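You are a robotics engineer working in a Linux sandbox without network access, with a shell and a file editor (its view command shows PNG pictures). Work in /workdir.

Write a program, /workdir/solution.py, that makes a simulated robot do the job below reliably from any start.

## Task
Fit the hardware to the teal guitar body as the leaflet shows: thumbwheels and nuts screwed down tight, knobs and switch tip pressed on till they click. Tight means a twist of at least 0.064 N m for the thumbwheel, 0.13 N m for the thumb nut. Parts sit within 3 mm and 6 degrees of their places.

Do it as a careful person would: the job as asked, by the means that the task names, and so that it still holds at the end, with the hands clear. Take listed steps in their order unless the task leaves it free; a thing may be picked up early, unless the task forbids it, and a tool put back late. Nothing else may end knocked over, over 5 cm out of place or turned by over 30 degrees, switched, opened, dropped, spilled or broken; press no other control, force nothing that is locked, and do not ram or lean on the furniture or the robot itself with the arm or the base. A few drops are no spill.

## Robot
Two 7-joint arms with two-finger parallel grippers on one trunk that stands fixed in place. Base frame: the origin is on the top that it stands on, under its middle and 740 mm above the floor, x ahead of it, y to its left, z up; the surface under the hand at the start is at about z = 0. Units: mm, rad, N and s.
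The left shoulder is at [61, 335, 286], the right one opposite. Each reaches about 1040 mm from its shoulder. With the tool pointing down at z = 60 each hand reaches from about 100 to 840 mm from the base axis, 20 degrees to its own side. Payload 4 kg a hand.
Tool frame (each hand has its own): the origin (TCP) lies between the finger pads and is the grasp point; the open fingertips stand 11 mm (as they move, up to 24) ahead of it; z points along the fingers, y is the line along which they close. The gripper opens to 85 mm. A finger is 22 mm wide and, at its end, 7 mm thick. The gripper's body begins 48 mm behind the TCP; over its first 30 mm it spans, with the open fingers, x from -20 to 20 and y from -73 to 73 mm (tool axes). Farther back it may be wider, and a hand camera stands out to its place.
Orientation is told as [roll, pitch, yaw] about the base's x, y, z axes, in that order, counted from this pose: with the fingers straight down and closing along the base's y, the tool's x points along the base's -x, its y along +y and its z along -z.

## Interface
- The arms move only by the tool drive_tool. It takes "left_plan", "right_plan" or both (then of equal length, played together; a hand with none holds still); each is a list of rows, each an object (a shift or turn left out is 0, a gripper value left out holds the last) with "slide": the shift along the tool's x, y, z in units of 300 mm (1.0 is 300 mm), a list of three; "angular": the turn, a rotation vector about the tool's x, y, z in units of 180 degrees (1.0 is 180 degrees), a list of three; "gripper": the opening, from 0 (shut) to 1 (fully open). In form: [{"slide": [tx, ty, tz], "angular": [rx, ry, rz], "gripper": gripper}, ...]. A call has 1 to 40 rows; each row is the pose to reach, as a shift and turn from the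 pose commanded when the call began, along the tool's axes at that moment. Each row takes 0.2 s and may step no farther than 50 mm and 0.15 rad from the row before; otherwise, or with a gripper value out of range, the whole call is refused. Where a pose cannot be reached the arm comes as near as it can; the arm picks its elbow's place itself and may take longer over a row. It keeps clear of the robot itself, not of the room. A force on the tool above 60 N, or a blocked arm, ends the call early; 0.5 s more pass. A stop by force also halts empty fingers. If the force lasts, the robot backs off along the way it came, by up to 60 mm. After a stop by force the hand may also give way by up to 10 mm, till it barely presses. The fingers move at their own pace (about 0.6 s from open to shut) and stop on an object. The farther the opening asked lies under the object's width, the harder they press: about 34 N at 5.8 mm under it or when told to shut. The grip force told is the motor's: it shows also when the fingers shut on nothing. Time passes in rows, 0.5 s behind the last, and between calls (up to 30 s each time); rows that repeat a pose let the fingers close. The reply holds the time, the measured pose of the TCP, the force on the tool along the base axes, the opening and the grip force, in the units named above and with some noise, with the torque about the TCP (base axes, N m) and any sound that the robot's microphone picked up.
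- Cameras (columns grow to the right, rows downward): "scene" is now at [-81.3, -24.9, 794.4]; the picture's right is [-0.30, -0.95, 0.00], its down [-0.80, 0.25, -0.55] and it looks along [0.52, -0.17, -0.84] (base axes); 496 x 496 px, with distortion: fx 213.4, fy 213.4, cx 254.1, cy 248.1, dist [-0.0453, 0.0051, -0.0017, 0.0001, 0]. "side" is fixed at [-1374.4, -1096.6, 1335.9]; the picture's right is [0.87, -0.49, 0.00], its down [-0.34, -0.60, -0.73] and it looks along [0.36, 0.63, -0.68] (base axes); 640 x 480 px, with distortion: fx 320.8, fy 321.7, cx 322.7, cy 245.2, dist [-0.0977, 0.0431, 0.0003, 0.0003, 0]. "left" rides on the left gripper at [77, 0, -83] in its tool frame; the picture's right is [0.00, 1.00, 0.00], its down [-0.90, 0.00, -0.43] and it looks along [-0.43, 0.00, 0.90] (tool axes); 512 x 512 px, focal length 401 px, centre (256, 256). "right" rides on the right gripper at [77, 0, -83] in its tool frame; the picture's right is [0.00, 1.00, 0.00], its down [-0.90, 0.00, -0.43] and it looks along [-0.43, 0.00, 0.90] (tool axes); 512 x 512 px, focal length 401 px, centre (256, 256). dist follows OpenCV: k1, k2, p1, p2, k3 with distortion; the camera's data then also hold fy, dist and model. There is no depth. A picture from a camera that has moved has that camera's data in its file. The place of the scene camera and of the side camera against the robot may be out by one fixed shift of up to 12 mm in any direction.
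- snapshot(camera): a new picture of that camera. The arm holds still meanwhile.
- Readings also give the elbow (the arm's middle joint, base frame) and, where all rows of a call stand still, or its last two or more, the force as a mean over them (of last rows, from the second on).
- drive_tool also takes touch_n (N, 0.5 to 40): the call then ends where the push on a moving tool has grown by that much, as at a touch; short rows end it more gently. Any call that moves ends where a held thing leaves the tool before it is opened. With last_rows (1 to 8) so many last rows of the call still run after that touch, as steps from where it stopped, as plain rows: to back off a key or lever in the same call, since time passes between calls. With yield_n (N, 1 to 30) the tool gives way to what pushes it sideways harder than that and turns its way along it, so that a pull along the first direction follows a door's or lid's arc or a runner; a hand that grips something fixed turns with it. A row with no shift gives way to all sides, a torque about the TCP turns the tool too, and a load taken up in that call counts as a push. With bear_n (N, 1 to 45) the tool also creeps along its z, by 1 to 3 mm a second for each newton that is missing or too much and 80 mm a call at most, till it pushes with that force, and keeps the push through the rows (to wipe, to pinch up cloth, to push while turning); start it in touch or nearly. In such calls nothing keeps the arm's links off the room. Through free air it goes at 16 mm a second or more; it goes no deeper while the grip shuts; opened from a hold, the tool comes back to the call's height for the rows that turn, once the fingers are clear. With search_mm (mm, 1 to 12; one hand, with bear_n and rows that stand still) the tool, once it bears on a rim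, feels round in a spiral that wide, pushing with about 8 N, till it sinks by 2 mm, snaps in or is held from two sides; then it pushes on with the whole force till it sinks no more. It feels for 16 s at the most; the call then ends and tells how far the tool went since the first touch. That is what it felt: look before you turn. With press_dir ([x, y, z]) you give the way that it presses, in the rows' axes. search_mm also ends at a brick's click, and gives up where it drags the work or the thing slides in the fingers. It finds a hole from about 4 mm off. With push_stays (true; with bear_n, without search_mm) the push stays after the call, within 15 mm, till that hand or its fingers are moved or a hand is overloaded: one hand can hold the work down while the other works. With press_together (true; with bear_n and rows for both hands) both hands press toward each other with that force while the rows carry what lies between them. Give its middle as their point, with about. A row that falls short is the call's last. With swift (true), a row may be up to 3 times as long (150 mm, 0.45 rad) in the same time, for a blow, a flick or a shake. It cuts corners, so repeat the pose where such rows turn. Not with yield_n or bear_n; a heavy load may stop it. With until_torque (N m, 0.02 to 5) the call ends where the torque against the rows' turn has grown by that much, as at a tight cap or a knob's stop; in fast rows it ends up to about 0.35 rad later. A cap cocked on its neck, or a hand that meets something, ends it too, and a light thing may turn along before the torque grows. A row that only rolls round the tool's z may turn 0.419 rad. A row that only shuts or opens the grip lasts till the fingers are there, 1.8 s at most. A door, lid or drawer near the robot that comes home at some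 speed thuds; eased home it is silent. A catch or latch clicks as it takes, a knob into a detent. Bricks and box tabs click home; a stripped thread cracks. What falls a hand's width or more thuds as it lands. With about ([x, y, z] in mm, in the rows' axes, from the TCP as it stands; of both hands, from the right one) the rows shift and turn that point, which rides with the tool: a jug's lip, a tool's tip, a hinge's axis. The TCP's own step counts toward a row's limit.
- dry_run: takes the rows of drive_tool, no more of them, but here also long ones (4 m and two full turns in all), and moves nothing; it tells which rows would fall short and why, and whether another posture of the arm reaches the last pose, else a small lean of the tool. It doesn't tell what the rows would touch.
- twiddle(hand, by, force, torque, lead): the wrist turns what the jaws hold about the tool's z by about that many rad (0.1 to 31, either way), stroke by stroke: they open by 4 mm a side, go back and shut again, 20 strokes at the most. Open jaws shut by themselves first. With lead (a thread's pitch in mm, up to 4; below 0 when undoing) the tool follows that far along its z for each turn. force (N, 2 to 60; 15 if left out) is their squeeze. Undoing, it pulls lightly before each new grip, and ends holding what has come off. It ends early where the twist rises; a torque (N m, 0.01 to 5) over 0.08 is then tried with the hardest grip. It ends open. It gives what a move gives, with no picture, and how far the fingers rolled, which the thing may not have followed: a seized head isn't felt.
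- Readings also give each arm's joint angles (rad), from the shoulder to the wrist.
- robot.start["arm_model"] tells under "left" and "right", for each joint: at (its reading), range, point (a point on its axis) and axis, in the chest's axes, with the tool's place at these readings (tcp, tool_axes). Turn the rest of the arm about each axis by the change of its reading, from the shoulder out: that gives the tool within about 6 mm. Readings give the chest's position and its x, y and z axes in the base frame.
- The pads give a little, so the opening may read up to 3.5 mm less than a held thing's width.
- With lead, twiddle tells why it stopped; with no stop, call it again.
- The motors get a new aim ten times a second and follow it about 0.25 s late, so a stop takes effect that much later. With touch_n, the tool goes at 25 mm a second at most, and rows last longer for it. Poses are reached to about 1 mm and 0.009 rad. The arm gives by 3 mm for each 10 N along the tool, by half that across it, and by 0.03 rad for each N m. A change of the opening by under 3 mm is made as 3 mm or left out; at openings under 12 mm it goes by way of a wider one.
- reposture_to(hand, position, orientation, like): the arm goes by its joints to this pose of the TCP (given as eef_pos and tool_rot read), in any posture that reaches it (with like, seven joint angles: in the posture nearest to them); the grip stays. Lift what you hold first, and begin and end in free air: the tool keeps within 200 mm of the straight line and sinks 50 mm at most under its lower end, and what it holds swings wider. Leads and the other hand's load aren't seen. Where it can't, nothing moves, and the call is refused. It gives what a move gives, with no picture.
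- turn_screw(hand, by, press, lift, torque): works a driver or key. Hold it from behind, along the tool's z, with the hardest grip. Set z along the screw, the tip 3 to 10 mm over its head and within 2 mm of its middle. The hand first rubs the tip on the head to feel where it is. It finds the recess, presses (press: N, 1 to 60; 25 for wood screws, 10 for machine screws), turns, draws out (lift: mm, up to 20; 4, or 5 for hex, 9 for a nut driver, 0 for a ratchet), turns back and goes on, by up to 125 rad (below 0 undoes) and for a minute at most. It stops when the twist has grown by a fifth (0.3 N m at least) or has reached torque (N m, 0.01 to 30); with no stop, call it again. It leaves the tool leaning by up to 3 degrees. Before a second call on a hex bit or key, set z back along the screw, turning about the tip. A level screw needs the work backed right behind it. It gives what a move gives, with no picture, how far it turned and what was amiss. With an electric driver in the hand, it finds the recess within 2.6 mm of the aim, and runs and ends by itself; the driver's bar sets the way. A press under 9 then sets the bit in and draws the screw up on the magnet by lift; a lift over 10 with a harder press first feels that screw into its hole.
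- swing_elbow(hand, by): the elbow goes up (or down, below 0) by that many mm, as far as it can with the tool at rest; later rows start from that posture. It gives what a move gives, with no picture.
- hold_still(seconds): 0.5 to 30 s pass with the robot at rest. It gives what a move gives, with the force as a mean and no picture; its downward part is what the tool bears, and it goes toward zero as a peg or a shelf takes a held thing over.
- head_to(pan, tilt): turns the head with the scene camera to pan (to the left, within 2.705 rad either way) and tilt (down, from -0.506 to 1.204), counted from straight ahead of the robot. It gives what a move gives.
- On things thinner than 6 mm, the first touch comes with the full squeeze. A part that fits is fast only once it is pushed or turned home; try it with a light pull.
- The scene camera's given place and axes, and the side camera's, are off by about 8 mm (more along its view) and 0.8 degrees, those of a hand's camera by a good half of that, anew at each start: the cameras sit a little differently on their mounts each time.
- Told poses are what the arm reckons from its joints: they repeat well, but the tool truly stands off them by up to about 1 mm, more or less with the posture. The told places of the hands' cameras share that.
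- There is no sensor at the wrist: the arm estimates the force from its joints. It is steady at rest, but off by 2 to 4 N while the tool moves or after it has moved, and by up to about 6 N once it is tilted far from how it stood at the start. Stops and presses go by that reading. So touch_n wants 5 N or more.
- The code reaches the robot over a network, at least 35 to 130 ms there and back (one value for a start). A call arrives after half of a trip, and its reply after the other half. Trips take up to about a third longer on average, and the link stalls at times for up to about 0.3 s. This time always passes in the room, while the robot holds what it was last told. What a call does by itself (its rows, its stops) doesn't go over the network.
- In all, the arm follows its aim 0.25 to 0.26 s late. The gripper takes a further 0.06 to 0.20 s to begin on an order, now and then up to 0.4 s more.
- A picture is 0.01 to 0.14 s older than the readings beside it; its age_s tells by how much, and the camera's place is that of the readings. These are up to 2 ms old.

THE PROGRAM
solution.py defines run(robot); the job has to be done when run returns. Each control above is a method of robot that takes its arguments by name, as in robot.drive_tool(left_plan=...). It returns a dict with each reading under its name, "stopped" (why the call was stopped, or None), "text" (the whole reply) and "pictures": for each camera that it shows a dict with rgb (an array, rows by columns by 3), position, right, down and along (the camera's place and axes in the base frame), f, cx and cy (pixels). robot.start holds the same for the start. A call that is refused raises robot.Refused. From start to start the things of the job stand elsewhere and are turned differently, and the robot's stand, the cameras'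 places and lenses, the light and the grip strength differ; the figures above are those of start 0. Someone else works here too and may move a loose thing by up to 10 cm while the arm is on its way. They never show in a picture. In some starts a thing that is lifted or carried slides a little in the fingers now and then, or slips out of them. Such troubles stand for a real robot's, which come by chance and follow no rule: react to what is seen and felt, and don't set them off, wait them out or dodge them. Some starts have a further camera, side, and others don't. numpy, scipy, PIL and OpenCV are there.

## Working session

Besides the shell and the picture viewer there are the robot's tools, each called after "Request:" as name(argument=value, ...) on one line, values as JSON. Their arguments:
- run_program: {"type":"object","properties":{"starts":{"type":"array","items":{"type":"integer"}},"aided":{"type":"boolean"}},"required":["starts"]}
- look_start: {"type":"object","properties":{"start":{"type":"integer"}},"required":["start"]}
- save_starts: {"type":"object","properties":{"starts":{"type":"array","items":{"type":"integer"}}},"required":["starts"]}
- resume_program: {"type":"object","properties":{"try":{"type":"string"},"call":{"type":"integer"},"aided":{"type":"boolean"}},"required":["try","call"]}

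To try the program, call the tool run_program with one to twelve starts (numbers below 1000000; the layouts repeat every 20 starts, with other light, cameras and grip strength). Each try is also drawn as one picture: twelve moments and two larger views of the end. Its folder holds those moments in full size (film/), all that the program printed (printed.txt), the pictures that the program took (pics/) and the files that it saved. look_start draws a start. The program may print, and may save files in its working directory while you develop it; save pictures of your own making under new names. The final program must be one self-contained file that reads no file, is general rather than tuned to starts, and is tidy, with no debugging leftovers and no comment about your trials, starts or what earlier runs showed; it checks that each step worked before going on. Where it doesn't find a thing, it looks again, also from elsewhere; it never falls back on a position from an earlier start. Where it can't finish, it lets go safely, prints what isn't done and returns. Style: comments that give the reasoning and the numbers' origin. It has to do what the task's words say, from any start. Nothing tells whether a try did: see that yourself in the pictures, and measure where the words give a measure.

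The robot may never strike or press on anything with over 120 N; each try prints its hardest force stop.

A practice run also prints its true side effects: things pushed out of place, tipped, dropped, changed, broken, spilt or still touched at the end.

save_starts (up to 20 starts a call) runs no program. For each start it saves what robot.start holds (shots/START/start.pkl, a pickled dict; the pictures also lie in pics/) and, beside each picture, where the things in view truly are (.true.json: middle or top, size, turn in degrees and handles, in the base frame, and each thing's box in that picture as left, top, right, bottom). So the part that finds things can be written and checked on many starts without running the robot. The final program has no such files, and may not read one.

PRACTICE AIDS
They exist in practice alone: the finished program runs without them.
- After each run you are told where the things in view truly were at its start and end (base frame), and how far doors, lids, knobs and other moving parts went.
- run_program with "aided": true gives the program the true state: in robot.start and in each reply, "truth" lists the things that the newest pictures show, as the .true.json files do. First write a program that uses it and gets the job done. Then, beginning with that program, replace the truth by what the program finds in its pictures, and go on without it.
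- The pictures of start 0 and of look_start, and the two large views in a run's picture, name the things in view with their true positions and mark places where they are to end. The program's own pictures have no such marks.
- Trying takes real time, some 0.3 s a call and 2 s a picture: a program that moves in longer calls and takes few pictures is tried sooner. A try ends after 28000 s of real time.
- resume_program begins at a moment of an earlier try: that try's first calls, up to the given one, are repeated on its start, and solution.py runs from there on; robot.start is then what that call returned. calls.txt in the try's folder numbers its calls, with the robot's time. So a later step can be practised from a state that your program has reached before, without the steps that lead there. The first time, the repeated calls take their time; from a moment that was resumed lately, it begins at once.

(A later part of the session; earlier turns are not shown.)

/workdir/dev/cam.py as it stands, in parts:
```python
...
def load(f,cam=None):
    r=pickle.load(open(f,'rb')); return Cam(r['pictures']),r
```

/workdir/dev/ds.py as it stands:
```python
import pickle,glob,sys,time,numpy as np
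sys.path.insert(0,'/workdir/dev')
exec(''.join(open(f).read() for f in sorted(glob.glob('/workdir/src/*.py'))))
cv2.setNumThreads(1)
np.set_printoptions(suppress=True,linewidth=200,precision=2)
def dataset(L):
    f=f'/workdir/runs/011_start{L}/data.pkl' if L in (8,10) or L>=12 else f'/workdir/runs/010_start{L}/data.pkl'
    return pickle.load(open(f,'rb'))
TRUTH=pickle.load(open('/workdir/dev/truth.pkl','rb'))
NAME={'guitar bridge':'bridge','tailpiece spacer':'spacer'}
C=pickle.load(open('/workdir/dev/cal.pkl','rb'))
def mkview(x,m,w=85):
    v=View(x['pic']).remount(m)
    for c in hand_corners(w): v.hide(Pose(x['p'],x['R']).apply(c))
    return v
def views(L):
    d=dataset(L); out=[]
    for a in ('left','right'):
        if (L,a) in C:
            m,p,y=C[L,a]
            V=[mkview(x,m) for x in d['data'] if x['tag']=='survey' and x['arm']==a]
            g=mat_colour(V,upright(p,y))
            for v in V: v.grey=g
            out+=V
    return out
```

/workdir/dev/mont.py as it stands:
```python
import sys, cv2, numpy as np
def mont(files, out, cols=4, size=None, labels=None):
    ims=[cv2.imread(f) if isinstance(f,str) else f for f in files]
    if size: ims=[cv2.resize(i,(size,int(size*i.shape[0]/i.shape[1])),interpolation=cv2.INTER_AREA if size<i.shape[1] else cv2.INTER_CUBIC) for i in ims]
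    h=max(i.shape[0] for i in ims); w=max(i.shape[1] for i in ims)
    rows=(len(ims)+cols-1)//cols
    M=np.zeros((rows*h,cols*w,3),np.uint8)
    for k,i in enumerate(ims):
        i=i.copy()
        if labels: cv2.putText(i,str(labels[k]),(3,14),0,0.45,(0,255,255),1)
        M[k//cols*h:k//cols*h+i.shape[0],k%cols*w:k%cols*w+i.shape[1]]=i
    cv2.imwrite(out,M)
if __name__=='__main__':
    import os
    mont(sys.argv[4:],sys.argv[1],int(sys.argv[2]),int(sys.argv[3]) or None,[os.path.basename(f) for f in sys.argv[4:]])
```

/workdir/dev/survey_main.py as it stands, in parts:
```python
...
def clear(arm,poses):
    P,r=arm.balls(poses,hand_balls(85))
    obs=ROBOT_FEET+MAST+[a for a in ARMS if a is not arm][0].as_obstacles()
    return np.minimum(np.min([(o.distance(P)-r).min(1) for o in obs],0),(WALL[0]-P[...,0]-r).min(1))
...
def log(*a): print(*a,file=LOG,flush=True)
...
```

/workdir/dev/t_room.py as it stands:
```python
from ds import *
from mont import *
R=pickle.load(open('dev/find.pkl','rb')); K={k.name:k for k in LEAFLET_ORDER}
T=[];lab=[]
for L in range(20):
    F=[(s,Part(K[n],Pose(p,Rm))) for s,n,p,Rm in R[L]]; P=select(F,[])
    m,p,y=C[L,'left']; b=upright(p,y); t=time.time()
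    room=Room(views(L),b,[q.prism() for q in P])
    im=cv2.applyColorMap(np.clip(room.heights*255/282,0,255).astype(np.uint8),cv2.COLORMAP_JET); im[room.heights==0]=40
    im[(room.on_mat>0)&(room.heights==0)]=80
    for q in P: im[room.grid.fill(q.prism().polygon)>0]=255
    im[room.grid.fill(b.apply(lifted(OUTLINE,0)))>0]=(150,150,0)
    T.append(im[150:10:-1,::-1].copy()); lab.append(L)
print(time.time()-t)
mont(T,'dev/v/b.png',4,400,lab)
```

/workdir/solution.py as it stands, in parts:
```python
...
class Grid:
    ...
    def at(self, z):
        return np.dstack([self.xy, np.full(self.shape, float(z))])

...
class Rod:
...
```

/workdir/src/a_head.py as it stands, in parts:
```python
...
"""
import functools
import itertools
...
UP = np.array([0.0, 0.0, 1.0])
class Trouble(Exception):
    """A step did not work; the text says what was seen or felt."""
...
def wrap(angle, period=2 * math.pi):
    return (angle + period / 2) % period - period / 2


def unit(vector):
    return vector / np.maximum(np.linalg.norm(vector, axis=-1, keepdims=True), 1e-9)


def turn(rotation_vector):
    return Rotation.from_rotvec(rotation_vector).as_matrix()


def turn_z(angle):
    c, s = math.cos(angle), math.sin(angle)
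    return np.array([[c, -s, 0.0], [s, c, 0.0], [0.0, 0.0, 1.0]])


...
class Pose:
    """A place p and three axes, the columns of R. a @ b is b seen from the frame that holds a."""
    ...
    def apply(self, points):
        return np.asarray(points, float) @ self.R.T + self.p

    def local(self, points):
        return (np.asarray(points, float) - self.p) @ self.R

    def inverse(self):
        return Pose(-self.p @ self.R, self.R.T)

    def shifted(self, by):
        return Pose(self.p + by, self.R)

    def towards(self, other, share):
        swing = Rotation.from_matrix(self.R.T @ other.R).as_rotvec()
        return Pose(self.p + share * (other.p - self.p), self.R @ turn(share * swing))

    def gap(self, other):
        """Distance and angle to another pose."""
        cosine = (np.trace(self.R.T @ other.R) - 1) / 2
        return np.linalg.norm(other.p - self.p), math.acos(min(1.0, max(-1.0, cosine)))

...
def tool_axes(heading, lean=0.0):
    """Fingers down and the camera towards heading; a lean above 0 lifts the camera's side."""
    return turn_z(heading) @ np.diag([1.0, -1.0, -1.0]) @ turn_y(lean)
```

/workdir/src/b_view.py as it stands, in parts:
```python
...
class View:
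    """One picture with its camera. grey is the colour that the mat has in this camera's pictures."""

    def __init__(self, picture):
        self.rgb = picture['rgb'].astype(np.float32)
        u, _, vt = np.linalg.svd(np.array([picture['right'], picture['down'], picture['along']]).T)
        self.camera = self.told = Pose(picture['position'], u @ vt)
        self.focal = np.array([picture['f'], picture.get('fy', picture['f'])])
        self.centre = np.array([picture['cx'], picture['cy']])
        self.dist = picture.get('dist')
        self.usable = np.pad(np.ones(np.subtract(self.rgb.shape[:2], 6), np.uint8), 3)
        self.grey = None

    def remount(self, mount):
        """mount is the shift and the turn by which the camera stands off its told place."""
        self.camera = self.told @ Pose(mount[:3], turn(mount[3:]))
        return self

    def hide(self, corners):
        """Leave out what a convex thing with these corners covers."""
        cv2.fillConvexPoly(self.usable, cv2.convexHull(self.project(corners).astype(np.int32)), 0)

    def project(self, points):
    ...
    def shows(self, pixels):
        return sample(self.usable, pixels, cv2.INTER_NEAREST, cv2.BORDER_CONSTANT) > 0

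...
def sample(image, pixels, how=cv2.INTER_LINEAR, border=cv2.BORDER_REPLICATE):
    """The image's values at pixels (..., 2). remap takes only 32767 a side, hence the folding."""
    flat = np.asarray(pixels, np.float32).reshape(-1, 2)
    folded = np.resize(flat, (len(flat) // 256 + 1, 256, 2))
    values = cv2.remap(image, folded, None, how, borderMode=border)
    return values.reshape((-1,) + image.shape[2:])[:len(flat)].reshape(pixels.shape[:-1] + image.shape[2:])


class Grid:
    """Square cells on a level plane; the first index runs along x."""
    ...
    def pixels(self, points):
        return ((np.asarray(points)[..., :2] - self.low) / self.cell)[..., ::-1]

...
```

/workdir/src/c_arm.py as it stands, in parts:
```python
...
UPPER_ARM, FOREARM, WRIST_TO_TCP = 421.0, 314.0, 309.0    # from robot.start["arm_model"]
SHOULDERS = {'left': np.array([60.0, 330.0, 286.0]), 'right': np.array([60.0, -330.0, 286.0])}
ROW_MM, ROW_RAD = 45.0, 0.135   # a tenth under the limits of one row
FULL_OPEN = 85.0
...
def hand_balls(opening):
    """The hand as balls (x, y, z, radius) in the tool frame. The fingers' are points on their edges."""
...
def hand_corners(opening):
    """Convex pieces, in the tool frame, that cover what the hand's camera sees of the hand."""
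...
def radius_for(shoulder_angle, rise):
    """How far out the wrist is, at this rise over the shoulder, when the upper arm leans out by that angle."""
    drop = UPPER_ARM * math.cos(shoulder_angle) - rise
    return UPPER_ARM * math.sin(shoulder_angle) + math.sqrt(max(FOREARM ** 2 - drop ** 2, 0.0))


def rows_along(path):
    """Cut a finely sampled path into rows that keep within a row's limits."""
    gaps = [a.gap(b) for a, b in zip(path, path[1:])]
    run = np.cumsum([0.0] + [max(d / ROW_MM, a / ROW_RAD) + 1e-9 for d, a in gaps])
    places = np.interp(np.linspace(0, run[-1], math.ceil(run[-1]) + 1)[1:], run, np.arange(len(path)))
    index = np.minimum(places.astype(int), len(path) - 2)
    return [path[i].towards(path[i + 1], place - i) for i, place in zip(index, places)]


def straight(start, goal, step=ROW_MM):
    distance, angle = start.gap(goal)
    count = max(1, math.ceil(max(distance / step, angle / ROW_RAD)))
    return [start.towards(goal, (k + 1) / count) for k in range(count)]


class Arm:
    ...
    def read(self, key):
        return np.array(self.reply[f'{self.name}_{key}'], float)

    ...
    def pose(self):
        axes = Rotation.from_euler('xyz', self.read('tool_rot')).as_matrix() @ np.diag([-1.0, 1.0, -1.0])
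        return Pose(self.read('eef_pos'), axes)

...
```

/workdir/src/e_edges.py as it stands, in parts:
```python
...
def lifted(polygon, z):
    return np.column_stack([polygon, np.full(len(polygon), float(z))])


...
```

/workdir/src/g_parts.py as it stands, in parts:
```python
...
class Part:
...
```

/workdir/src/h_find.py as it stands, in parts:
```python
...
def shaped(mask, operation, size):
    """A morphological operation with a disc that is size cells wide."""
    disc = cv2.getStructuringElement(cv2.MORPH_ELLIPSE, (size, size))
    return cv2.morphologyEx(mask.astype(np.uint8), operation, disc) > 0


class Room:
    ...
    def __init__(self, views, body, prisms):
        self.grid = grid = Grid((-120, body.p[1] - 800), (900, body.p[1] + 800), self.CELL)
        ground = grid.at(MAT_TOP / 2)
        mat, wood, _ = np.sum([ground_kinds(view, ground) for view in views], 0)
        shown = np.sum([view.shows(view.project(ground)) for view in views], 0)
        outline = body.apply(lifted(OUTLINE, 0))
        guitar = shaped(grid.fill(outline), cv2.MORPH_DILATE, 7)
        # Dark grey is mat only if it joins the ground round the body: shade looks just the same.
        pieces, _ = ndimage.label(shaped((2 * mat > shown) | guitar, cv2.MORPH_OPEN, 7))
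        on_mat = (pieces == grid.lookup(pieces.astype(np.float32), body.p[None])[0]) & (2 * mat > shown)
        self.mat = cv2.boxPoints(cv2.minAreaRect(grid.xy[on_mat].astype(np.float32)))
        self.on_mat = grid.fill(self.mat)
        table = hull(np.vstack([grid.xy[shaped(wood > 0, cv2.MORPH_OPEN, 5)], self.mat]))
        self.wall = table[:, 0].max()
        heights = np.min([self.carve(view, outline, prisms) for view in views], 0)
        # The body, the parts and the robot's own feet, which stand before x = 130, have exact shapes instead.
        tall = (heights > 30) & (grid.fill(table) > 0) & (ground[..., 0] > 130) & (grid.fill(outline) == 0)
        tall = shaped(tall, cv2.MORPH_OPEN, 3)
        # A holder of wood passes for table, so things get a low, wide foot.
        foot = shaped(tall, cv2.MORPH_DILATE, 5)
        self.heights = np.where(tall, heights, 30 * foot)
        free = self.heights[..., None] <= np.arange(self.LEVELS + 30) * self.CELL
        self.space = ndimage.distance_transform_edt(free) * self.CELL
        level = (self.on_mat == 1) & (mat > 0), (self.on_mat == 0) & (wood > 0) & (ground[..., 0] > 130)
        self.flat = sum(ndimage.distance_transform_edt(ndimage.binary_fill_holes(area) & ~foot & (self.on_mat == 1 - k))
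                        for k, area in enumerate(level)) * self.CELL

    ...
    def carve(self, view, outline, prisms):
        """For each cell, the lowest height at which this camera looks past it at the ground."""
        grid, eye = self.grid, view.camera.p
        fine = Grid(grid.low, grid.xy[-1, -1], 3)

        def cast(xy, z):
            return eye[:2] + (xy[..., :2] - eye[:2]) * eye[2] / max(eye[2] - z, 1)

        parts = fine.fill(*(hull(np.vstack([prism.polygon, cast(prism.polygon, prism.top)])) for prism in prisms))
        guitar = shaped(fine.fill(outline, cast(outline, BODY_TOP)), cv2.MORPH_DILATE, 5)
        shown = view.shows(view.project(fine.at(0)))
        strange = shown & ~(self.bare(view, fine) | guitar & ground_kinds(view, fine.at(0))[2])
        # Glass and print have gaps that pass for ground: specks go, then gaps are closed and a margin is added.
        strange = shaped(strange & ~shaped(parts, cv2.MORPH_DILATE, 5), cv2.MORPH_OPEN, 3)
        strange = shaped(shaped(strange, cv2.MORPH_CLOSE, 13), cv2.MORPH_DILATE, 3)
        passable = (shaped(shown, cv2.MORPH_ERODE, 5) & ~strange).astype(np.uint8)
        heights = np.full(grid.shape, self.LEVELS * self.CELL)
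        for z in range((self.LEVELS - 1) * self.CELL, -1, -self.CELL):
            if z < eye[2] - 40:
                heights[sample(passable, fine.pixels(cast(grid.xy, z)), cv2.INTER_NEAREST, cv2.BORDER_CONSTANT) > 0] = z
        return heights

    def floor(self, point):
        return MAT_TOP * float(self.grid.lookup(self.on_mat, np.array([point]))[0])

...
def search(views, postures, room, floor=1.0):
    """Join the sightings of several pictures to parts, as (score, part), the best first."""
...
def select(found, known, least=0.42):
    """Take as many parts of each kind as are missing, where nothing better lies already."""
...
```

View /workdir/dev/v/b.png

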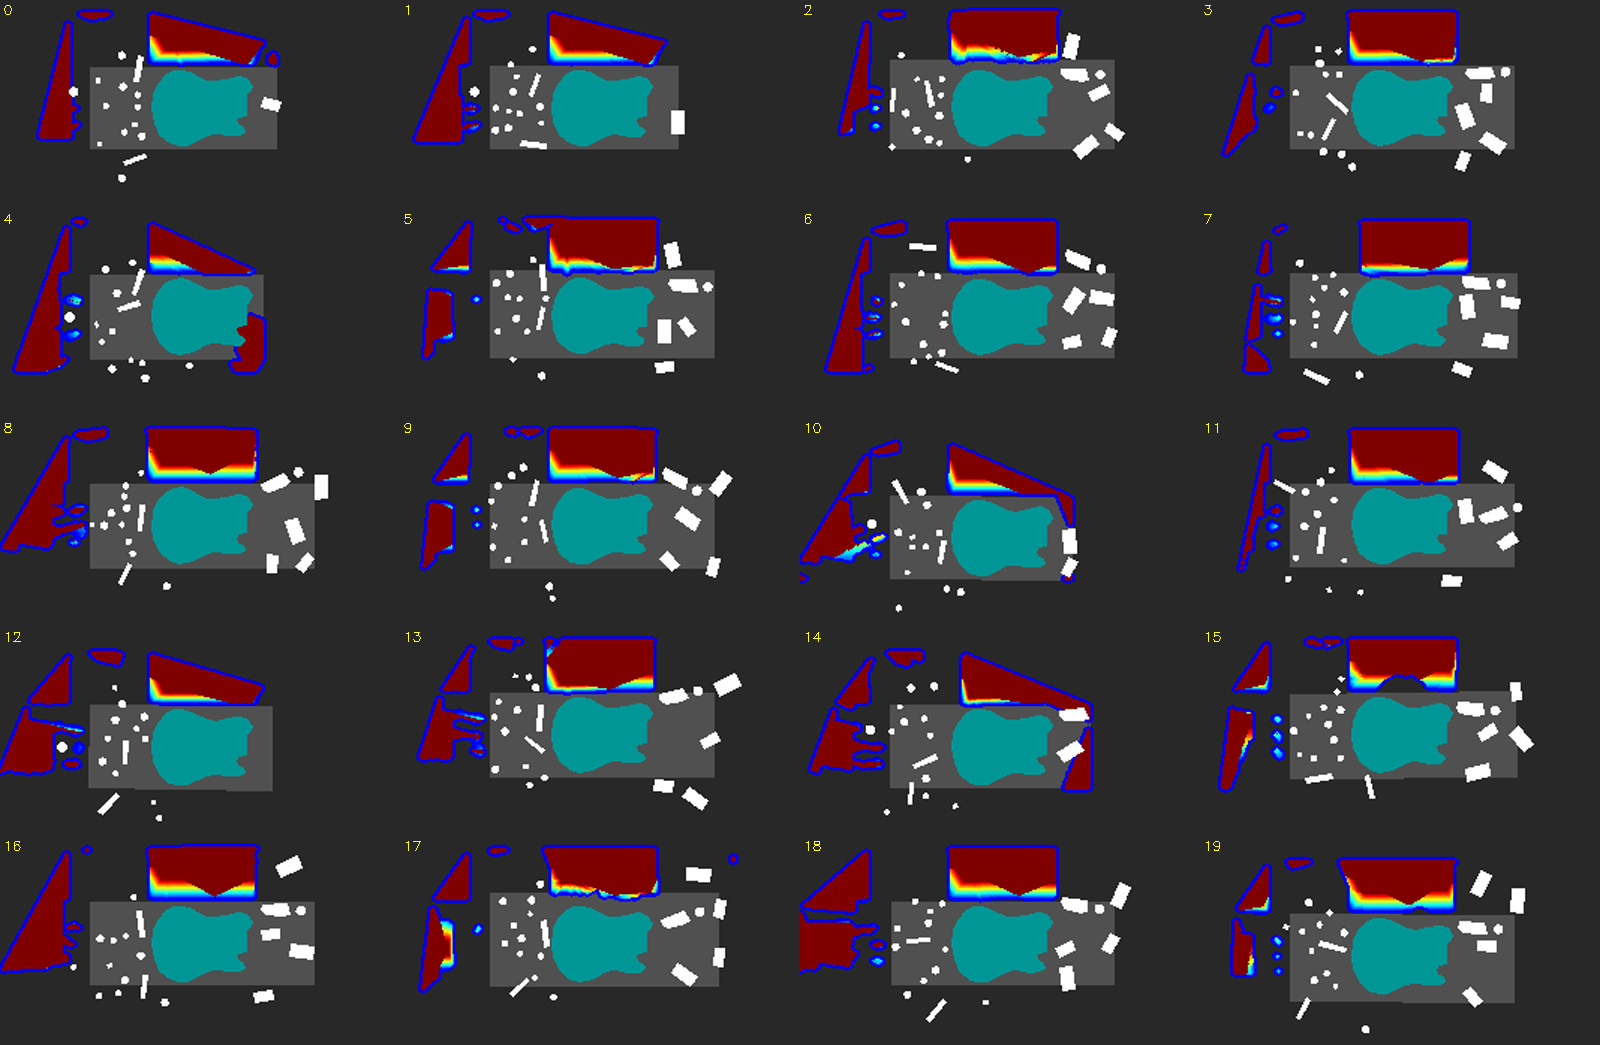

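```bash
cd /workdir; python - <<'E'
s=open('src/h_find.py').read()
s=s.replace('''        heights = np.min([self.carve(view, outline, prisms) for view in views], 0)
''','''        clear, blocked = np.sum([self.carve(view, outline, prisms) for view in views], 0, np.uint8)
        levels = np.arange(self.LEVELS)[:, None, None] * self.CELL
        heights = np.where(clear > 0, levels, self.LEVELS * self.CELL).min(0)
        # Glass lets the ground show, but the valves' steel caps do not: low things count up to their caps.
        caps = (clear == 0) & (blocked > 1) & (levels < 130) & (clear[levels[:, 0, 0] > 130].any(0))
        heights = np.maximum(heights, (caps * (levels + self.CELL)).max(0))
''')
a=s.index("        passable = (shaped(shown"); b=s.index('    def floor(self')
s=s[:a]+'''        verdict = (shaped(shown, cv2.MORPH_ERODE, 5) * (1 + strange)).astype(np.uint8)
        verdicts = np.array([sample(verdict, fine.pixels(cast(grid.xy, z)), cv2.INTER_NEAREST, cv2.BORDER_CONSTANT)
                             * (z < eye[2] - 40) for z in range(0, self.LEVELS * self.CELL, self.CELL)])
        return verdicts == 1, verdicts == 2

'''+s[b:]
s=s.replace('"""For each cell, the lowest height at which this camera looks past it at the ground."""','"""For each level and cell, whether this camera looks past it at the ground, and whether at something else."""')
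open('src/h_find.py','w').write(s)
E
sed -i 's/for L in range(20):/for L in (0,2,3,5,7,9,11,13,15,16,17,18,19,8,6,1):/' dev/t_room.py
python dev/t_room.py
```

```text
0.9892048835754395
```

View /workdir/dev/v/b.png

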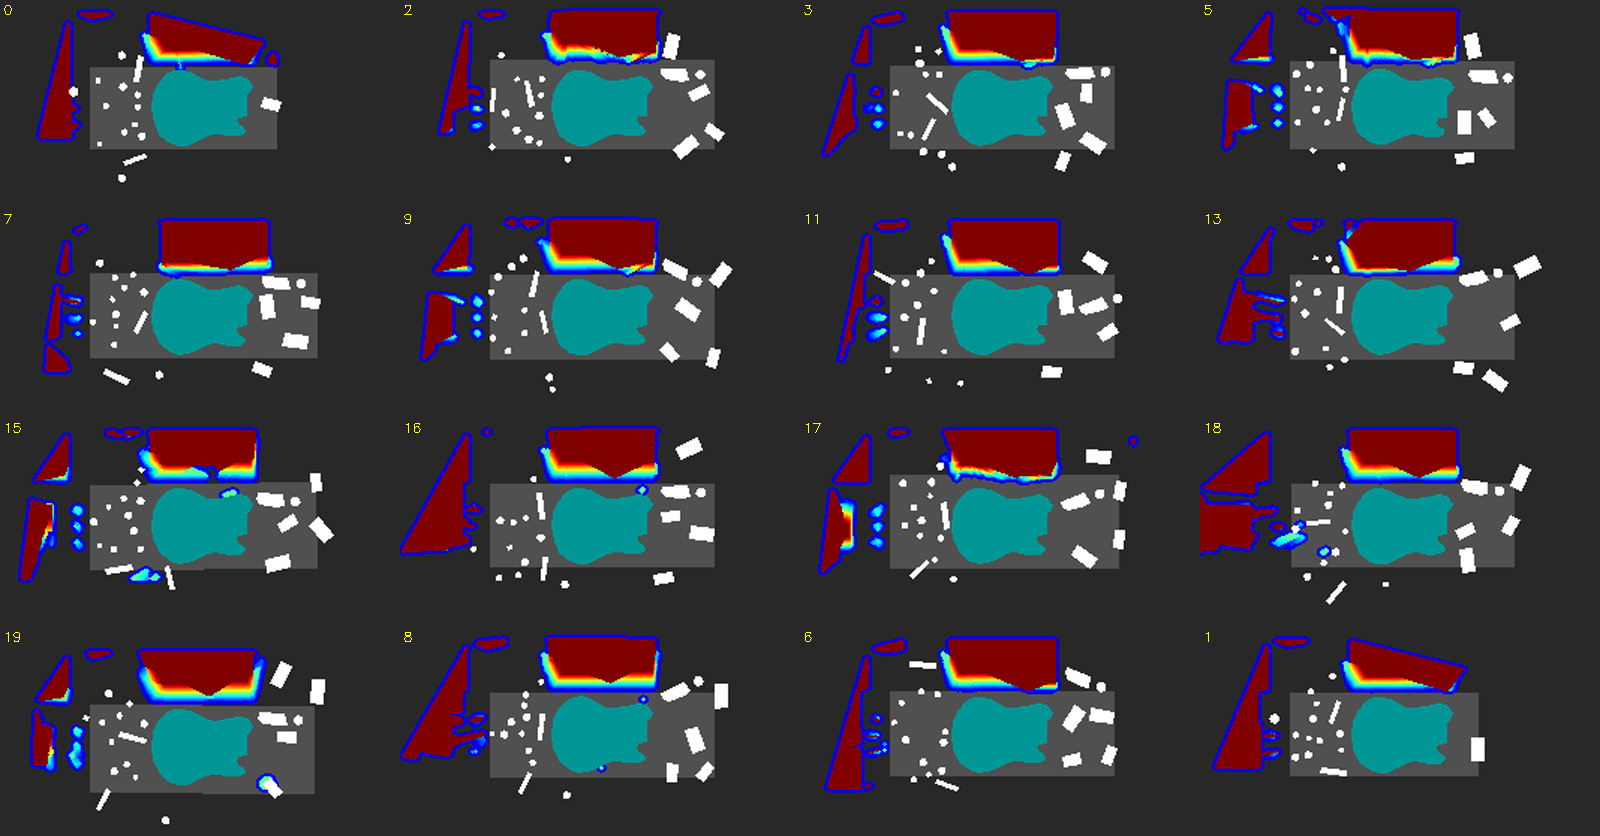

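```bash
cd /workdir; python - <<'E'
s=open('src/h_find.py').read()
s=s.replace('''        # Glass lets the ground show, but the valves' steel caps do not: low things count up to their caps.
        caps = (clear == 0) & (blocked > 1) & (levels < 130) & (clear[levels[:, 0, 0] > 130].any(0))
''','''        # Other kits stand beyond the mat's ends. Their glass valves let the ground show, but not their caps.
        along, ends = body.local(ground)[..., 0], body.local(lifted(self.mat, 0))[:, 0]
        caps = (clear == 0) & (blocked > 1) & (levels < 130) & ((along < ends.min()) | (along > ends.max()))
''')
open('src/h_find.py','w').write(s)
E
cat > dev/t_x.py <<'E'
from ds import *
from mont import *
R=pickle.load(open('dev/find.pkl','rb')); K={k.name:k for k in LEAFLET_ORDER}
T=[];lab=[]
for L in (2,3,7,9,16,19):
    P=select([(s,Part(K[n],Pose(p,Rm))) for s,n,p,Rm in R[L]],[])
    g=[p for p in P if p.kind is GUARD][0]; r=[p for p in P if p.kind is SWITCH_RING][0]
    print(L,g.pose.local(r.pose.p))
    V=[v for v in views(L) if v.shows(v.project(np.array([g.pose.p,r.pose.p]))).all()]; V.sort(key=lambda v:np.linalg.norm((v.camera.p-r.pose.p)[:2]))
    G=Grid((-45,-75),(45,135),.4); pts=G.at(0)[...,[1,0,2]]
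    T.append(np.clip(sample(V[0].rgb,V[0].project(g.pose.apply(pts)),cv2.INTER_CUBIC),0,255).astype(np.uint8)[::-1,:,::-1]); lab.append(L)
mont(T,'dev/v/a.png',3,None,lab)
import json
for f in sorted(glob.glob('shots/2/pics/*.true.json')):
    for t in json.load(open(f)):
        if 'rest' in t['name'] or 'guard' in t['name'] or 'switch' in t['name'] or 'valve' in t['name']: print(f[-20:],{k:v for k,v in t.items() if k!='box'})
E
python dev/t_x.py; grep -h reposture runs/01[01]*/log.txt | head; grep -c swing runs/011*/log.txt
```

```text
2 [100.05  -0.26  -0.  ]
3 [100.37  -0.98  -0.  ]
7 [99.85 -1.17  0.  ]
9 [99.51 -1.93 -0.  ]
16 [100.07  -2.91  -0.  ]
19 [102.1   -5.08  -0.  ]
  reposture [ 2.101 -0.548  1.285  1.759  0.525  1.555  2.271] [ 0.39 -0.01  0.19  1.89  0.    1.25  2.01] dt 7.0
  reposture [ 2.126 -0.504  1.321  1.686  0.487  1.588  2.314] [ 0.38 -0.    0.16  1.89  0.    1.25  2.  ] dt 7.1
runs/011_start10/log.txt:1
runs/011_start12/log.txt:0
runs/011_start13/log.txt:3
runs/011_start14/log.txt:0
runs/011_start15/log.txt:4
runs/011_start16/log.txt:3
runs/011_start17/log.txt:5
runs/011_start18/log.txt:2
runs/011_start19/log.txt:5
runs/011_start8/log.txt:3Traceback (most recent call last):
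  File "/workdir/dev/t_x.py", line 16, in <module>
    if 'rest' in t['name'] or 'guard' in t['name'] or 'switch' in t['name'] or 'valve' in t['name']: print(f[-20:],{k:v for k,v in t.items() if k!='box'})
                 ~^^^^^^^^
TypeError: string indices must be integers, not 'str'
```

View /workdir/dev/v/a.png

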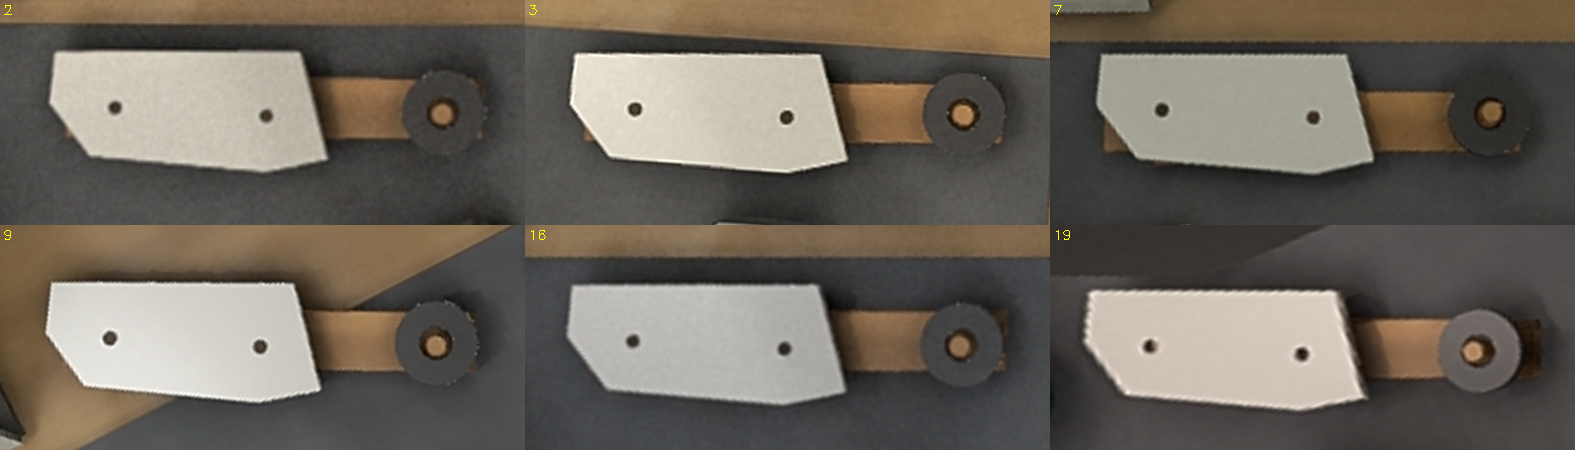

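```bash
cd /workdir; python - <<'E'
s=open('src/c_arm.py').read()
a=s.index('def rows_along(path):')
s=s[:a]+'''def straight(start, goal, step=10.0):
    """Poses along the straight way, both ends included."""
    distance, angle = start.gap(goal)
    return [start.towards(goal, share) for share in np.linspace(0, 1, 2 + int(max(distance / step, angle / 0.06)))]


def paced(path):
    """Cut a finely sampled path into rows that keep within a row's limits and start and end gently."""
    gaps = [a.gap(b) for a, b in zip(path, path[1:])]
    run = np.cumsum([0.0] + [max(d / ROW_MM, a / ROW_RAD) + 1e-9 for d, a in gaps])
    if run[-1] < 0.1:
        return path[-1:]
    middles = np.arange(math.ceil(run[-1]) + 2) + 0.5
    steps = np.minimum(2, np.minimum(middles, middles[::-1]))
    places = np.interp(np.cumsum(steps) * run[-1] / steps.sum(), run, np.arange(len(path)))
    index = np.minimum(places.astype(int), len(path) - 2)
    return [path[i].towards(path[i + 1], place - i) for i, place in zip(index, places)]


class Arm:
    """One arm with its gripper and camera. aim is the pose from which the next rows count."""

    def __init__(self, robot, name):
        self.robot, self.name = robot, name
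        self.side = 1 if name == 'left' else -1
        self.shoulder = SHOULDERS[name]
        self.reply = robot.start
        self.aim = self.pose
        self.mount = np.zeros(6)    # see View.remount
        self.grey = None            # see View.tones
        self.heard_click = False
        self.parked = False
        self.load = None            # the part in the fingers
        self.held = None            # its pose in the tool's frame

    # ---- readings

    def read(self, key):
        return np.array(self.reply[f'{self.name}_{key}'], float)

    @property
    def pose(self):
        axes = Rotation.from_euler('xyz', self.read('tool_rot')).as_matrix() @ np.diag([-1.0, 1.0, -1.0])
        return Pose(self.read('eef_pos'), axes)

    @property
    def width(self):
        return min(float(self.read('gripper_width')), FULL_OPEN)

    @property
    def lift(self):
        """The upward force on the tool. It has an offset, so only its changes count."""
        return self.read('contact_force')[2]

    def call(self, control, **arguments):
        """Use one of the robot's controls. Returns why it ended early, or None."""
        self.reply = getattr(self.robot, control)(**arguments)
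        text = self.reply['text']
        self.heard_click |= 'snap' in text or 'click' in text
        log_call(self, control, arguments)  # DEV
        return self.reply['stopped'] or ('a row was out of reach' if 'out of reach' in text else None)

    def look(self):
        self.settle()
        view = View(self.robot.snapshot(camera=self.name)['pictures'][self.name]).remount(self.mount)
        view.tool, view.grey = self.pose, self.grey
        for corners in hand_corners(self.width):
            view.hide(view.tool.apply(corners))
        log_view(self, view)  # DEV
        return view

    # ---- moving

    def plan(self, rows, opening=None):
        plan, before = [], np.zeros(3)
        for pose in rows:
            step = self.aim.inverse() @ pose
            angular = Rotation.from_matrix(step.R).as_rotvec()
            # Past half a turn the vector has to grow on instead of flipping over.
            before = min(angular, angular - 2 * math.pi * unit(angular), key=lambda v: np.linalg.norm(v - before))
            row = {'slide': (step.p / 300).tolist(), 'angular': (before / math.pi).tolist()}
            if opening is not None:
                row['gripper'] = min(opening / FULL_OPEN, 1.0)
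            plan.append(row)
        return {f'{self.name}_plan': plan}

    def drive(self, rows, opening=None, **options):
        """Play the rows. Returns why they ended early, or None."""
        while rows:
            # Rows are given as turns from the call's first pose; beyond 2.8 rad a new call is begun.
            count = next((k for k, row in enumerate(rows[:40]) if k and self.aim.gap(row)[1] > 2.8), 40)
            batch, rows = rows[:count], rows[count:]
            stopped = self.call('drive_tool', **self.plan(batch, opening), **options)
            self.aim = batch[-1]
            if stopped or 'bear_n' in options:
                self.settle()
                return stopped
        return None

    def settle(self):
        """Wait till the arm has stopped swaying, and count on from where it stands.

        The arm stays up to 1 mm off what is commanded; counting from the reading takes that out."""
        for _ in range(6):
            before = self.pose
            self.call('hold_still', seconds=0.5)
            if before.gap(self.pose)[0] < 0.12:
                break
        self.aim = self.pose

    def grip(self, opening):
        self.drive([self.aim], opening)

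    def slide(self, goal):
        """A short, straight move through free air."""
        stopped = self.drive(paced(straight(self.aim, goal)))
        if stopped:
            raise Trouble(f'the {self.name} arm was stopped: {stopped}')

    def feel(self, goal, step=1.5):
        """Go slowly to goal or to the first touch. Returns how far above goal the tool ends."""
        # The force reading is off by up to 4 N on the move, so 7 N is the lightest sure touch.
        if not self.drive(straight(self.aim, goal, step)[1:], touch_n=7):
            self.settle()
        return self.pose.p[2] - goal.p[2]

    def push(self, force, **options):
        """Bear straight down."""
        return self.drive([self.aim] * 5, bear_n=force, press_dir=(-self.aim.R[2]).tolist(), **options)

    def ease(self, unloaded):
        """Take the push off, or the hand would jump down on opening. The arm gives 0.3 mm a newton."""
        for _ in range(3):
            if self.lift - unloaded > 3:
                self.drive(straight(self.aim, self.aim.shifted(UP * 0.3 * (self.lift - unloaded - 1)), 3)[1:])
                self.settle()

    def can_follow(self, rows):
        """Ask the robot. dry_run takes only 40 rows, but long ones, so the rows are thinned out."""
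        every = math.ceil(len(rows) / 40)
        try:
            return 'every row is in reach' in self.robot.dry_run(**self.plan(rows[::-every][::-1]))['text']
        except self.robot.Refused:
            return False

    def raise_elbow(self):
        """The arm picks its elbow's place itself. All planning here assumes that it stands up."""
        if abs(self.read('joint angles')[2]) > 0.9 and self.read('joint angles')[1] > 0:
            self.call('swing_elbow', hand=self.name, by=300)
            self.settle()
        _, shoulder, twist, *_ = self.read('joint angles')
        if (abs(twist) > 1.3 or shoulder < -0.1) and self.aim.p[2] > 250:
            # The shoulder has flipped over; the way back leads through the upright upper arm.
            _, azimuth, _, _, _, roll = self.polar(self.aim)
            goal = self.from_polar([radius_for(0, 330), azimuth, 307, 0, 0, np.clip(roll, -2, 2)])
            angles = Rotation.from_matrix(goal.R @ np.diag([-1.0, 1.0, -1.0])).as_euler('xyz')
            with contextlib.suppress(self.robot.Refused):
                self.call('reposture_to', hand=self.name, position=goal.p.tolist(), orientation=angles.tolist(),
                          like=self.joints_for(goal))
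                self.settle()

    # ---- a rough model of the arm, for choosing poses and ways

    def elbow_for(self, pose):
        """The wrist's middle, and the elbow's place when it stands straight above the line to it."""
        wrist = pose.p - WRIST_TO_TCP * pose.R[:, 2]
        offset = wrist - self.shoulder
        distance, radius = math.hypot(*offset), max(math.hypot(*offset[:2]), 1e-6)
        cosine = (UPPER_ARM ** 2 + distance ** 2 - FOREARM ** 2) / (2 * UPPER_ARM * distance)
        rise = math.atan2(offset[2], radius) + math.acos(min(1.0, cosine))
        return wrist, self.shoulder + UPPER_ARM * np.append(offset[:2] / radius * math.cos(rise), math.sin(rise))

    def joints_for(self, pose):
        """The joint angles for a pose with the elbow up."""
        wrist, elbow = self.elbow_for(pose)
        azimuth = math.atan2(wrist[1] - self.shoulder[1], wrist[0] - self.shoulder[0])
        out, across, _ = turn_z(azimuth).T
        upper, fore, (x, y, z) = (elbow - self.shoulder) / UPPER_ARM, unit(wrist - elbow), pose.R.T
        twist = math.atan2(z @ across, z @ (fore[2] * out - (fore @ out) * UP))
        return [-self.side * azimuth, math.atan2(upper @ out, upper[2]), 0.0, math.acos(min(1.0, upper @ fore)),
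                self.side * twist, math.acos(min(1.0, fore @ z)), -self.side * math.atan2(fore @ y, fore @ x)]

    def strain(self, pose):
        """0 for a comfortable pose, more near joint limits and singular postures, infinite beyond."""
        distance = math.hypot(*(pose.p - WRIST_TO_TCP * pose.R[:, 2] - self.shoulder))
        # The elbow's range allows 244 to 735 mm from shoulder to wrist.
        if not 252 < distance < 724:
            return math.inf
        swing, shoulder, _, _, twist, bend, roll = self.joints_for(pose)
        if abs(swing) > 2.4 or shoulder < 0.05 or abs(twist) > 2 or bend > 1.92 or abs(roll) > 2.65:
            return math.inf
        return (max(0.0, 290 - distance) / 60 + max(0.0, distance - 680) / 60 + 8 * max(0.0, 0.22 - shoulder)
                + 3 * max(0.0, 0.45 - bend) + 0.1 * abs(roll) + 1.5 * max(0.0, abs(roll) - 1.9))

    def polar(self, pose):
        """A pose as the arm sees it: the wrist's radius and azimuth about the shoulder, the TCP's
        height, and the tool's tilt (two values) and roll against the arm's upright plane."""
        offset = pose.p - WRIST_TO_TCP * pose.R[:, 2] - self.shoulder
        azimuth = math.atan2(offset[1], offset[0])
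        axes = turn_z(-azimuth) @ pose.R
        across = math.hypot(axes[0, 2], axes[1, 2])
        tilt = np.array([axes[1, 2], -axes[0, 2], 0.0]) * math.atan2(across, -axes[2, 2]) / max(across, 1e-9)
        level = turn(-tilt) @ axes
        roll = math.atan2(level[1, 0], level[0, 0])
        # Of roll's values a turn apart, the one that the last joint has.
        last_joint = -self.side * self.joints_for(pose)[6]
        return np.array([math.hypot(*offset[:2]), azimuth, pose.p[2], *tilt[:2], last_joint + wrap(roll - last_joint)])

    def from_polar(self, polar):
        radius, azimuth, z, tilt_x, tilt_y, roll = polar
        axes = turn_z(azimuth) @ turn([tilt_x, tilt_y, 0.0]) @ tool_axes(roll)
        p = self.shoulder + turn_z(azimuth)[:, 0] * radius + WRIST_TO_TCP * axes[:, 2]
        return Pose([p[0], p[1], z], axes)

    def routes(self, goal):
        """Ways to goal, the lowest first, each as three paths: up, across and down.

        A swing round the shoulder rolls the way that the last joint allows, not the shortest way,
        and keeps the upper arm leaning out, since upright it is singular and may flip over. Its
        different radii give a choice of ways past the mast."""
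        def raised(pose):
            while pose.p[2] < height - 0.1:
                higher = pose.shifted(UP * min(20, height - pose.p[2]))
                if self.strain(higher) > self.strain(pose) + 0.5 and self.strain(higher) > 1.5:
                    break
                pose = higher
            return pose

        def aloft(polar, radius):
            rise = height + WRIST_TO_TCP * math.cos(math.hypot(*polar[3:5])) - self.shoulder[2]
            least = max(radius_for(0.22, rise), math.sqrt(max(265 ** 2 - rise ** 2, 0.0)))
            return np.r_[min(max(radius, least), math.sqrt(max(722 ** 2 - rise ** 2, 0.0))), polar[1], height, polar[3:]]

        top = max(self.aim.p[2], goal.p[2])
        for height in [top] + [z for z in (top + 35, 130, 210, 310, 380) if z > top + 20]:
            leave, arrive = raised(self.aim), raised(goal)
            up, down = straight(self.aim, leave), straight(arrive, goal)
            start, end = self.polar(leave), self.polar(arrive)
            last_joint = -self.side * self.read('joint angles')[6]
            start[5] = last_joint + wrap(start[5] - last_joint)
            across = straight(leave, arrive)
            worst = max(self.strain(leave), self.strain(arrive)) + 0.5
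            if abs(end[5] - start[5]) + abs(end[1] - start[1]) < 3 and max(map(self.strain, across)) < worst:
                yield up, across, down
            for radii in [(start[0], end[0])] + [(radius, radius) for radius in (end[0], start[0], 450, 350, 550)]:
                corners = [aloft(start, start[0]), aloft(start, radii[0]), aloft(end, radii[1]), aloft(end, end[0])]
                swing = [self.from_polar(a + share * (b - a)) for a, b in zip(corners, corners[1:])
                         for share in np.linspace(0, 1, 2 + int(np.abs((b - a) / [15, 0.03, 15, 0.08, 0.08, 0.1]).max()))]
                yield up, straight(leave, swing[0]) + swing + straight(swing[-1], arrive), down

    def balls(self, poses, hand):
        """Hand, forearm and upper arm as balls in the base frame: their centres for each pose, and their radii."""
        wrists, elbows = np.moveaxis([self.elbow_for(pose) for pose in poses], 1, 0)
        links = [wrists + (elbows - wrists) * k / 4 for k in (1, 2, 3, 4)]
        links += [elbows + (self.shoulder - elbows) * k / 5 for k in (1, 2)]
        hands = np.array([pose.apply(hand[:, :3]) for pose in poses])
        return np.hstack([hands, np.stack(links, 1)]), np.r_[hand[:, 3], np.full(6, 60.0)]

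    def hand(self):
        """The hand as it is now, with what it holds, as balls in the tool frame."""
        balls = hand_balls(self.width)
        if self.load is None:
            return balls
        points = self.held.apply(self.load.kind.corners)
        return np.vstack([balls, np.column_stack([points, np.ones(len(points))])])

    def as_obstacles(self):
        pose, elbow = self.pose, self.read('elbow')
        wrist = pose.p - WRIST_TO_TCP * pose.R[:, 2]
        return [Rod(self.shoulder, elbow, 70), Rod(elbow, wrist, 70), Rod(wrist, pose.p, 100)]
'''
open('src/c_arm.py','w').write(s)
s=open('src/a_head.py').read().replace('import functools','import contextlib\nimport functools')
open('src/a_head.py','w').write(s)
s=open('src/b_view.py').read()
s=s.replace('''    """One picture with its camera. grey is the colour that the mat has in this camera's pictures."""''','''    """One picture with its camera."""''')
s=s.replace('''        self.grey = None
''','''        self.grey = None        # the colour that the mat has in this camera's pictures
        self.tool = None        # the pose of the tool that carried the camera
''')
s=s.replace('''        cv2.fillConvexPoly(self.usable, cv2.convexHull(self.project(corners).astype(np.int32)), 0)
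''','''        silhouette = cv2.convexHull(self.project(corners).astype(np.int32))
        cv2.fillConvexPoly(self.usable, silhouette, 0)
        cv2.polylines(self.usable, [silhouette], True, 0, 1 + 2 * margin)
''').replace("def hide(self, corners):","def hide(self, corners, margin=0):").replace('"""Leave out what a convex thing with these corners covers."""','"""Leave out what a convex thing with these corners covers, and a margin of so many pixels."""')
open('src/b_view.py','w').write(s)
E
cat > dev/t_x.py <<'E'
import re,glob,numpy as np,pickle
from ds import *
log_call=lambda *a:None
# check joints_for against logged joint readings
class R: start={f'{n}_{k}':v for n in('left','right') for k,v in (('eef_pos',[0,0,0]),('tool_rot',[0,0,0]))}
A={n:Arm(R,n) for n in('left','right')}
for L in (13,16):
    d=dataset(L); lines=[l for l in open(f'runs/011_start{L}/log.txt') if re.match('(left|right) t',l)]
    for x in d['data'][::2]:
        l=[l for l in lines if l.startswith(x['arm']) and np.linalg.norm(np.array(re.search(r' p \[(.*?)\]',l).group(1).split(),float)-x['p'])<4]
        if l: print(re.search(r' J (\[.*?\])',l[0]).group(1),np.round(A[x['arm']].joints_for(Pose(x['p'],x['R'])),2))
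E
python dev/t_x.py | head -30
```

```text
[-0.03  0.57 -0.18  1.18 -0.29  1.5   1.87] [ 0.07  0.56  0.    1.19 -0.38  1.52  1.94]
[ 1.35  0.29 -0.17  1.56  0.06  1.45  0.04] [1.48 0.28 0.   1.56 0.02 1.45 0.09]
[ 0.09  0.34 -0.77  1.66 -0.15  1.07  1.21] [ 0.67  0.24  0.    1.69 -0.43  1.14  1.46]
[ 0.58  0.61 -0.63  1.23  0.05  1.14  0.87] [ 0.92  0.53  0.    1.24 -0.37  1.18  1.15]
[ 0.5   0.86 -0.71  1.34  0.09  0.86  1.09] [ 0.86  0.74  0.    1.36 -0.58  0.95  1.55]
[ 1.03  0.76 -0.14  1.34  0.17  0.8  -0.18] [ 1.11  0.75  0.    1.35  0.03  0.8  -0.08]
[ 1.55  0.83  0.36  1.33  0.28  0.91 -1.48] [ 1.36  0.82  0.    1.32  0.6   0.98 -1.69]
[-0.55  0.25 -0.03  1.77 -0.13  0.53  0.22] [-0.52  0.25  0.    1.77 -0.14  0.53  0.23]
[-1.08  0.38  0.31  1.43 -0.11  1.36  0.22] [-1.29  0.37  0.    1.42  0.    1.35  0.11]
[-0.38  0.4  -0.03  1.37  0.01  1.37 -0.05] [-0.35  0.4   0.    1.37 -0.    1.36 -0.04]
[ 0.27  0.25  0.04  2.26 -0.02  0.64 -1.79] [ 0.24  0.25  0.    2.26 -0.    0.63 -1.81]
[-0.14  0.42 -0.59  2.21  0.41  0.62 -1.01] [ 0.32  0.35  0.    2.23  0.    0.56 -0.59]
[-0.33  0.47 -1.03  2.04  0.52  0.91  0.06] [0.44 0.27 0.   2.07 0.   0.8  0.6 ]
[-0.31  0.43 -0.93  2.24  0.53  0.71  1.36] [ 0.42  0.27  0.    2.27 -0.    0.61  1.95]
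[-0.23  0.61  0.09  1.11 -0.43  1.56  1.92] [-0.27  0.61  0.    1.11 -0.38  1.54  1.88]
[1.18 0.26 0.27 1.62 0.01 1.55 0.27] [0.98 0.27 0.   1.62 0.06 1.55 0.2 ]
[ 0.86  0.19  0.51  1.72 -0.11  1.07  0.07] [ 0.44  0.18  0.    1.7   0.01  1.06 -0.06]
[ 0.49  0.24 -0.17  1.7  -0.33  0.99  1.07] [ 0.63  0.23  0.    1.7  -0.38  1.    1.12]
[ 0.28  0.53 -0.4   1.85 -0.44  0.67  1.56] [ 0.56  0.49  0.    1.86 -0.71  0.77  1.79]
[ 1.12  0.51  0.34  1.85 -0.27  0.57  0.15] [ 0.89  0.5   0.    1.84  0.05  0.55 -0.14]
[ 1.77  0.65  0.87  1.95 -0.1   0.48 -1.  ] [ 1.19  0.53  0.    1.93  0.82  0.65 -1.84]
[ 0.24  0.22  0.35  1.82  0.2   0.55 -0.47] [-0.04  0.22  0.    1.82  0.38  0.57 -0.63]
[-0.6   0.31  0.63  1.57 -0.18  1.47  0.06] [-1.06  0.29  0.    1.56 -0.02  1.45 -0.12]
[ 0.23  0.47  0.13  1.27 -0.06  1.41 -0.12] [ 0.16  0.47  0.    1.27  0.    1.41 -0.17]
[ 0.86  0.47  0.3   1.89 -0.19  0.81 -1.78] [ 0.65  0.47  0.    1.88 -0.    0.79 -1.97]
[ 0.52  0.57 -0.24  1.83  0.18  0.77 -0.87] [ 0.7   0.56  0.    1.83 -0.    0.76 -0.7 ]
[ 0.63  0.5  -0.19  1.88  0.12  0.78  1.73] [ 0.77  0.49  0.    1.88 -0.01  0.77  1.85]
```

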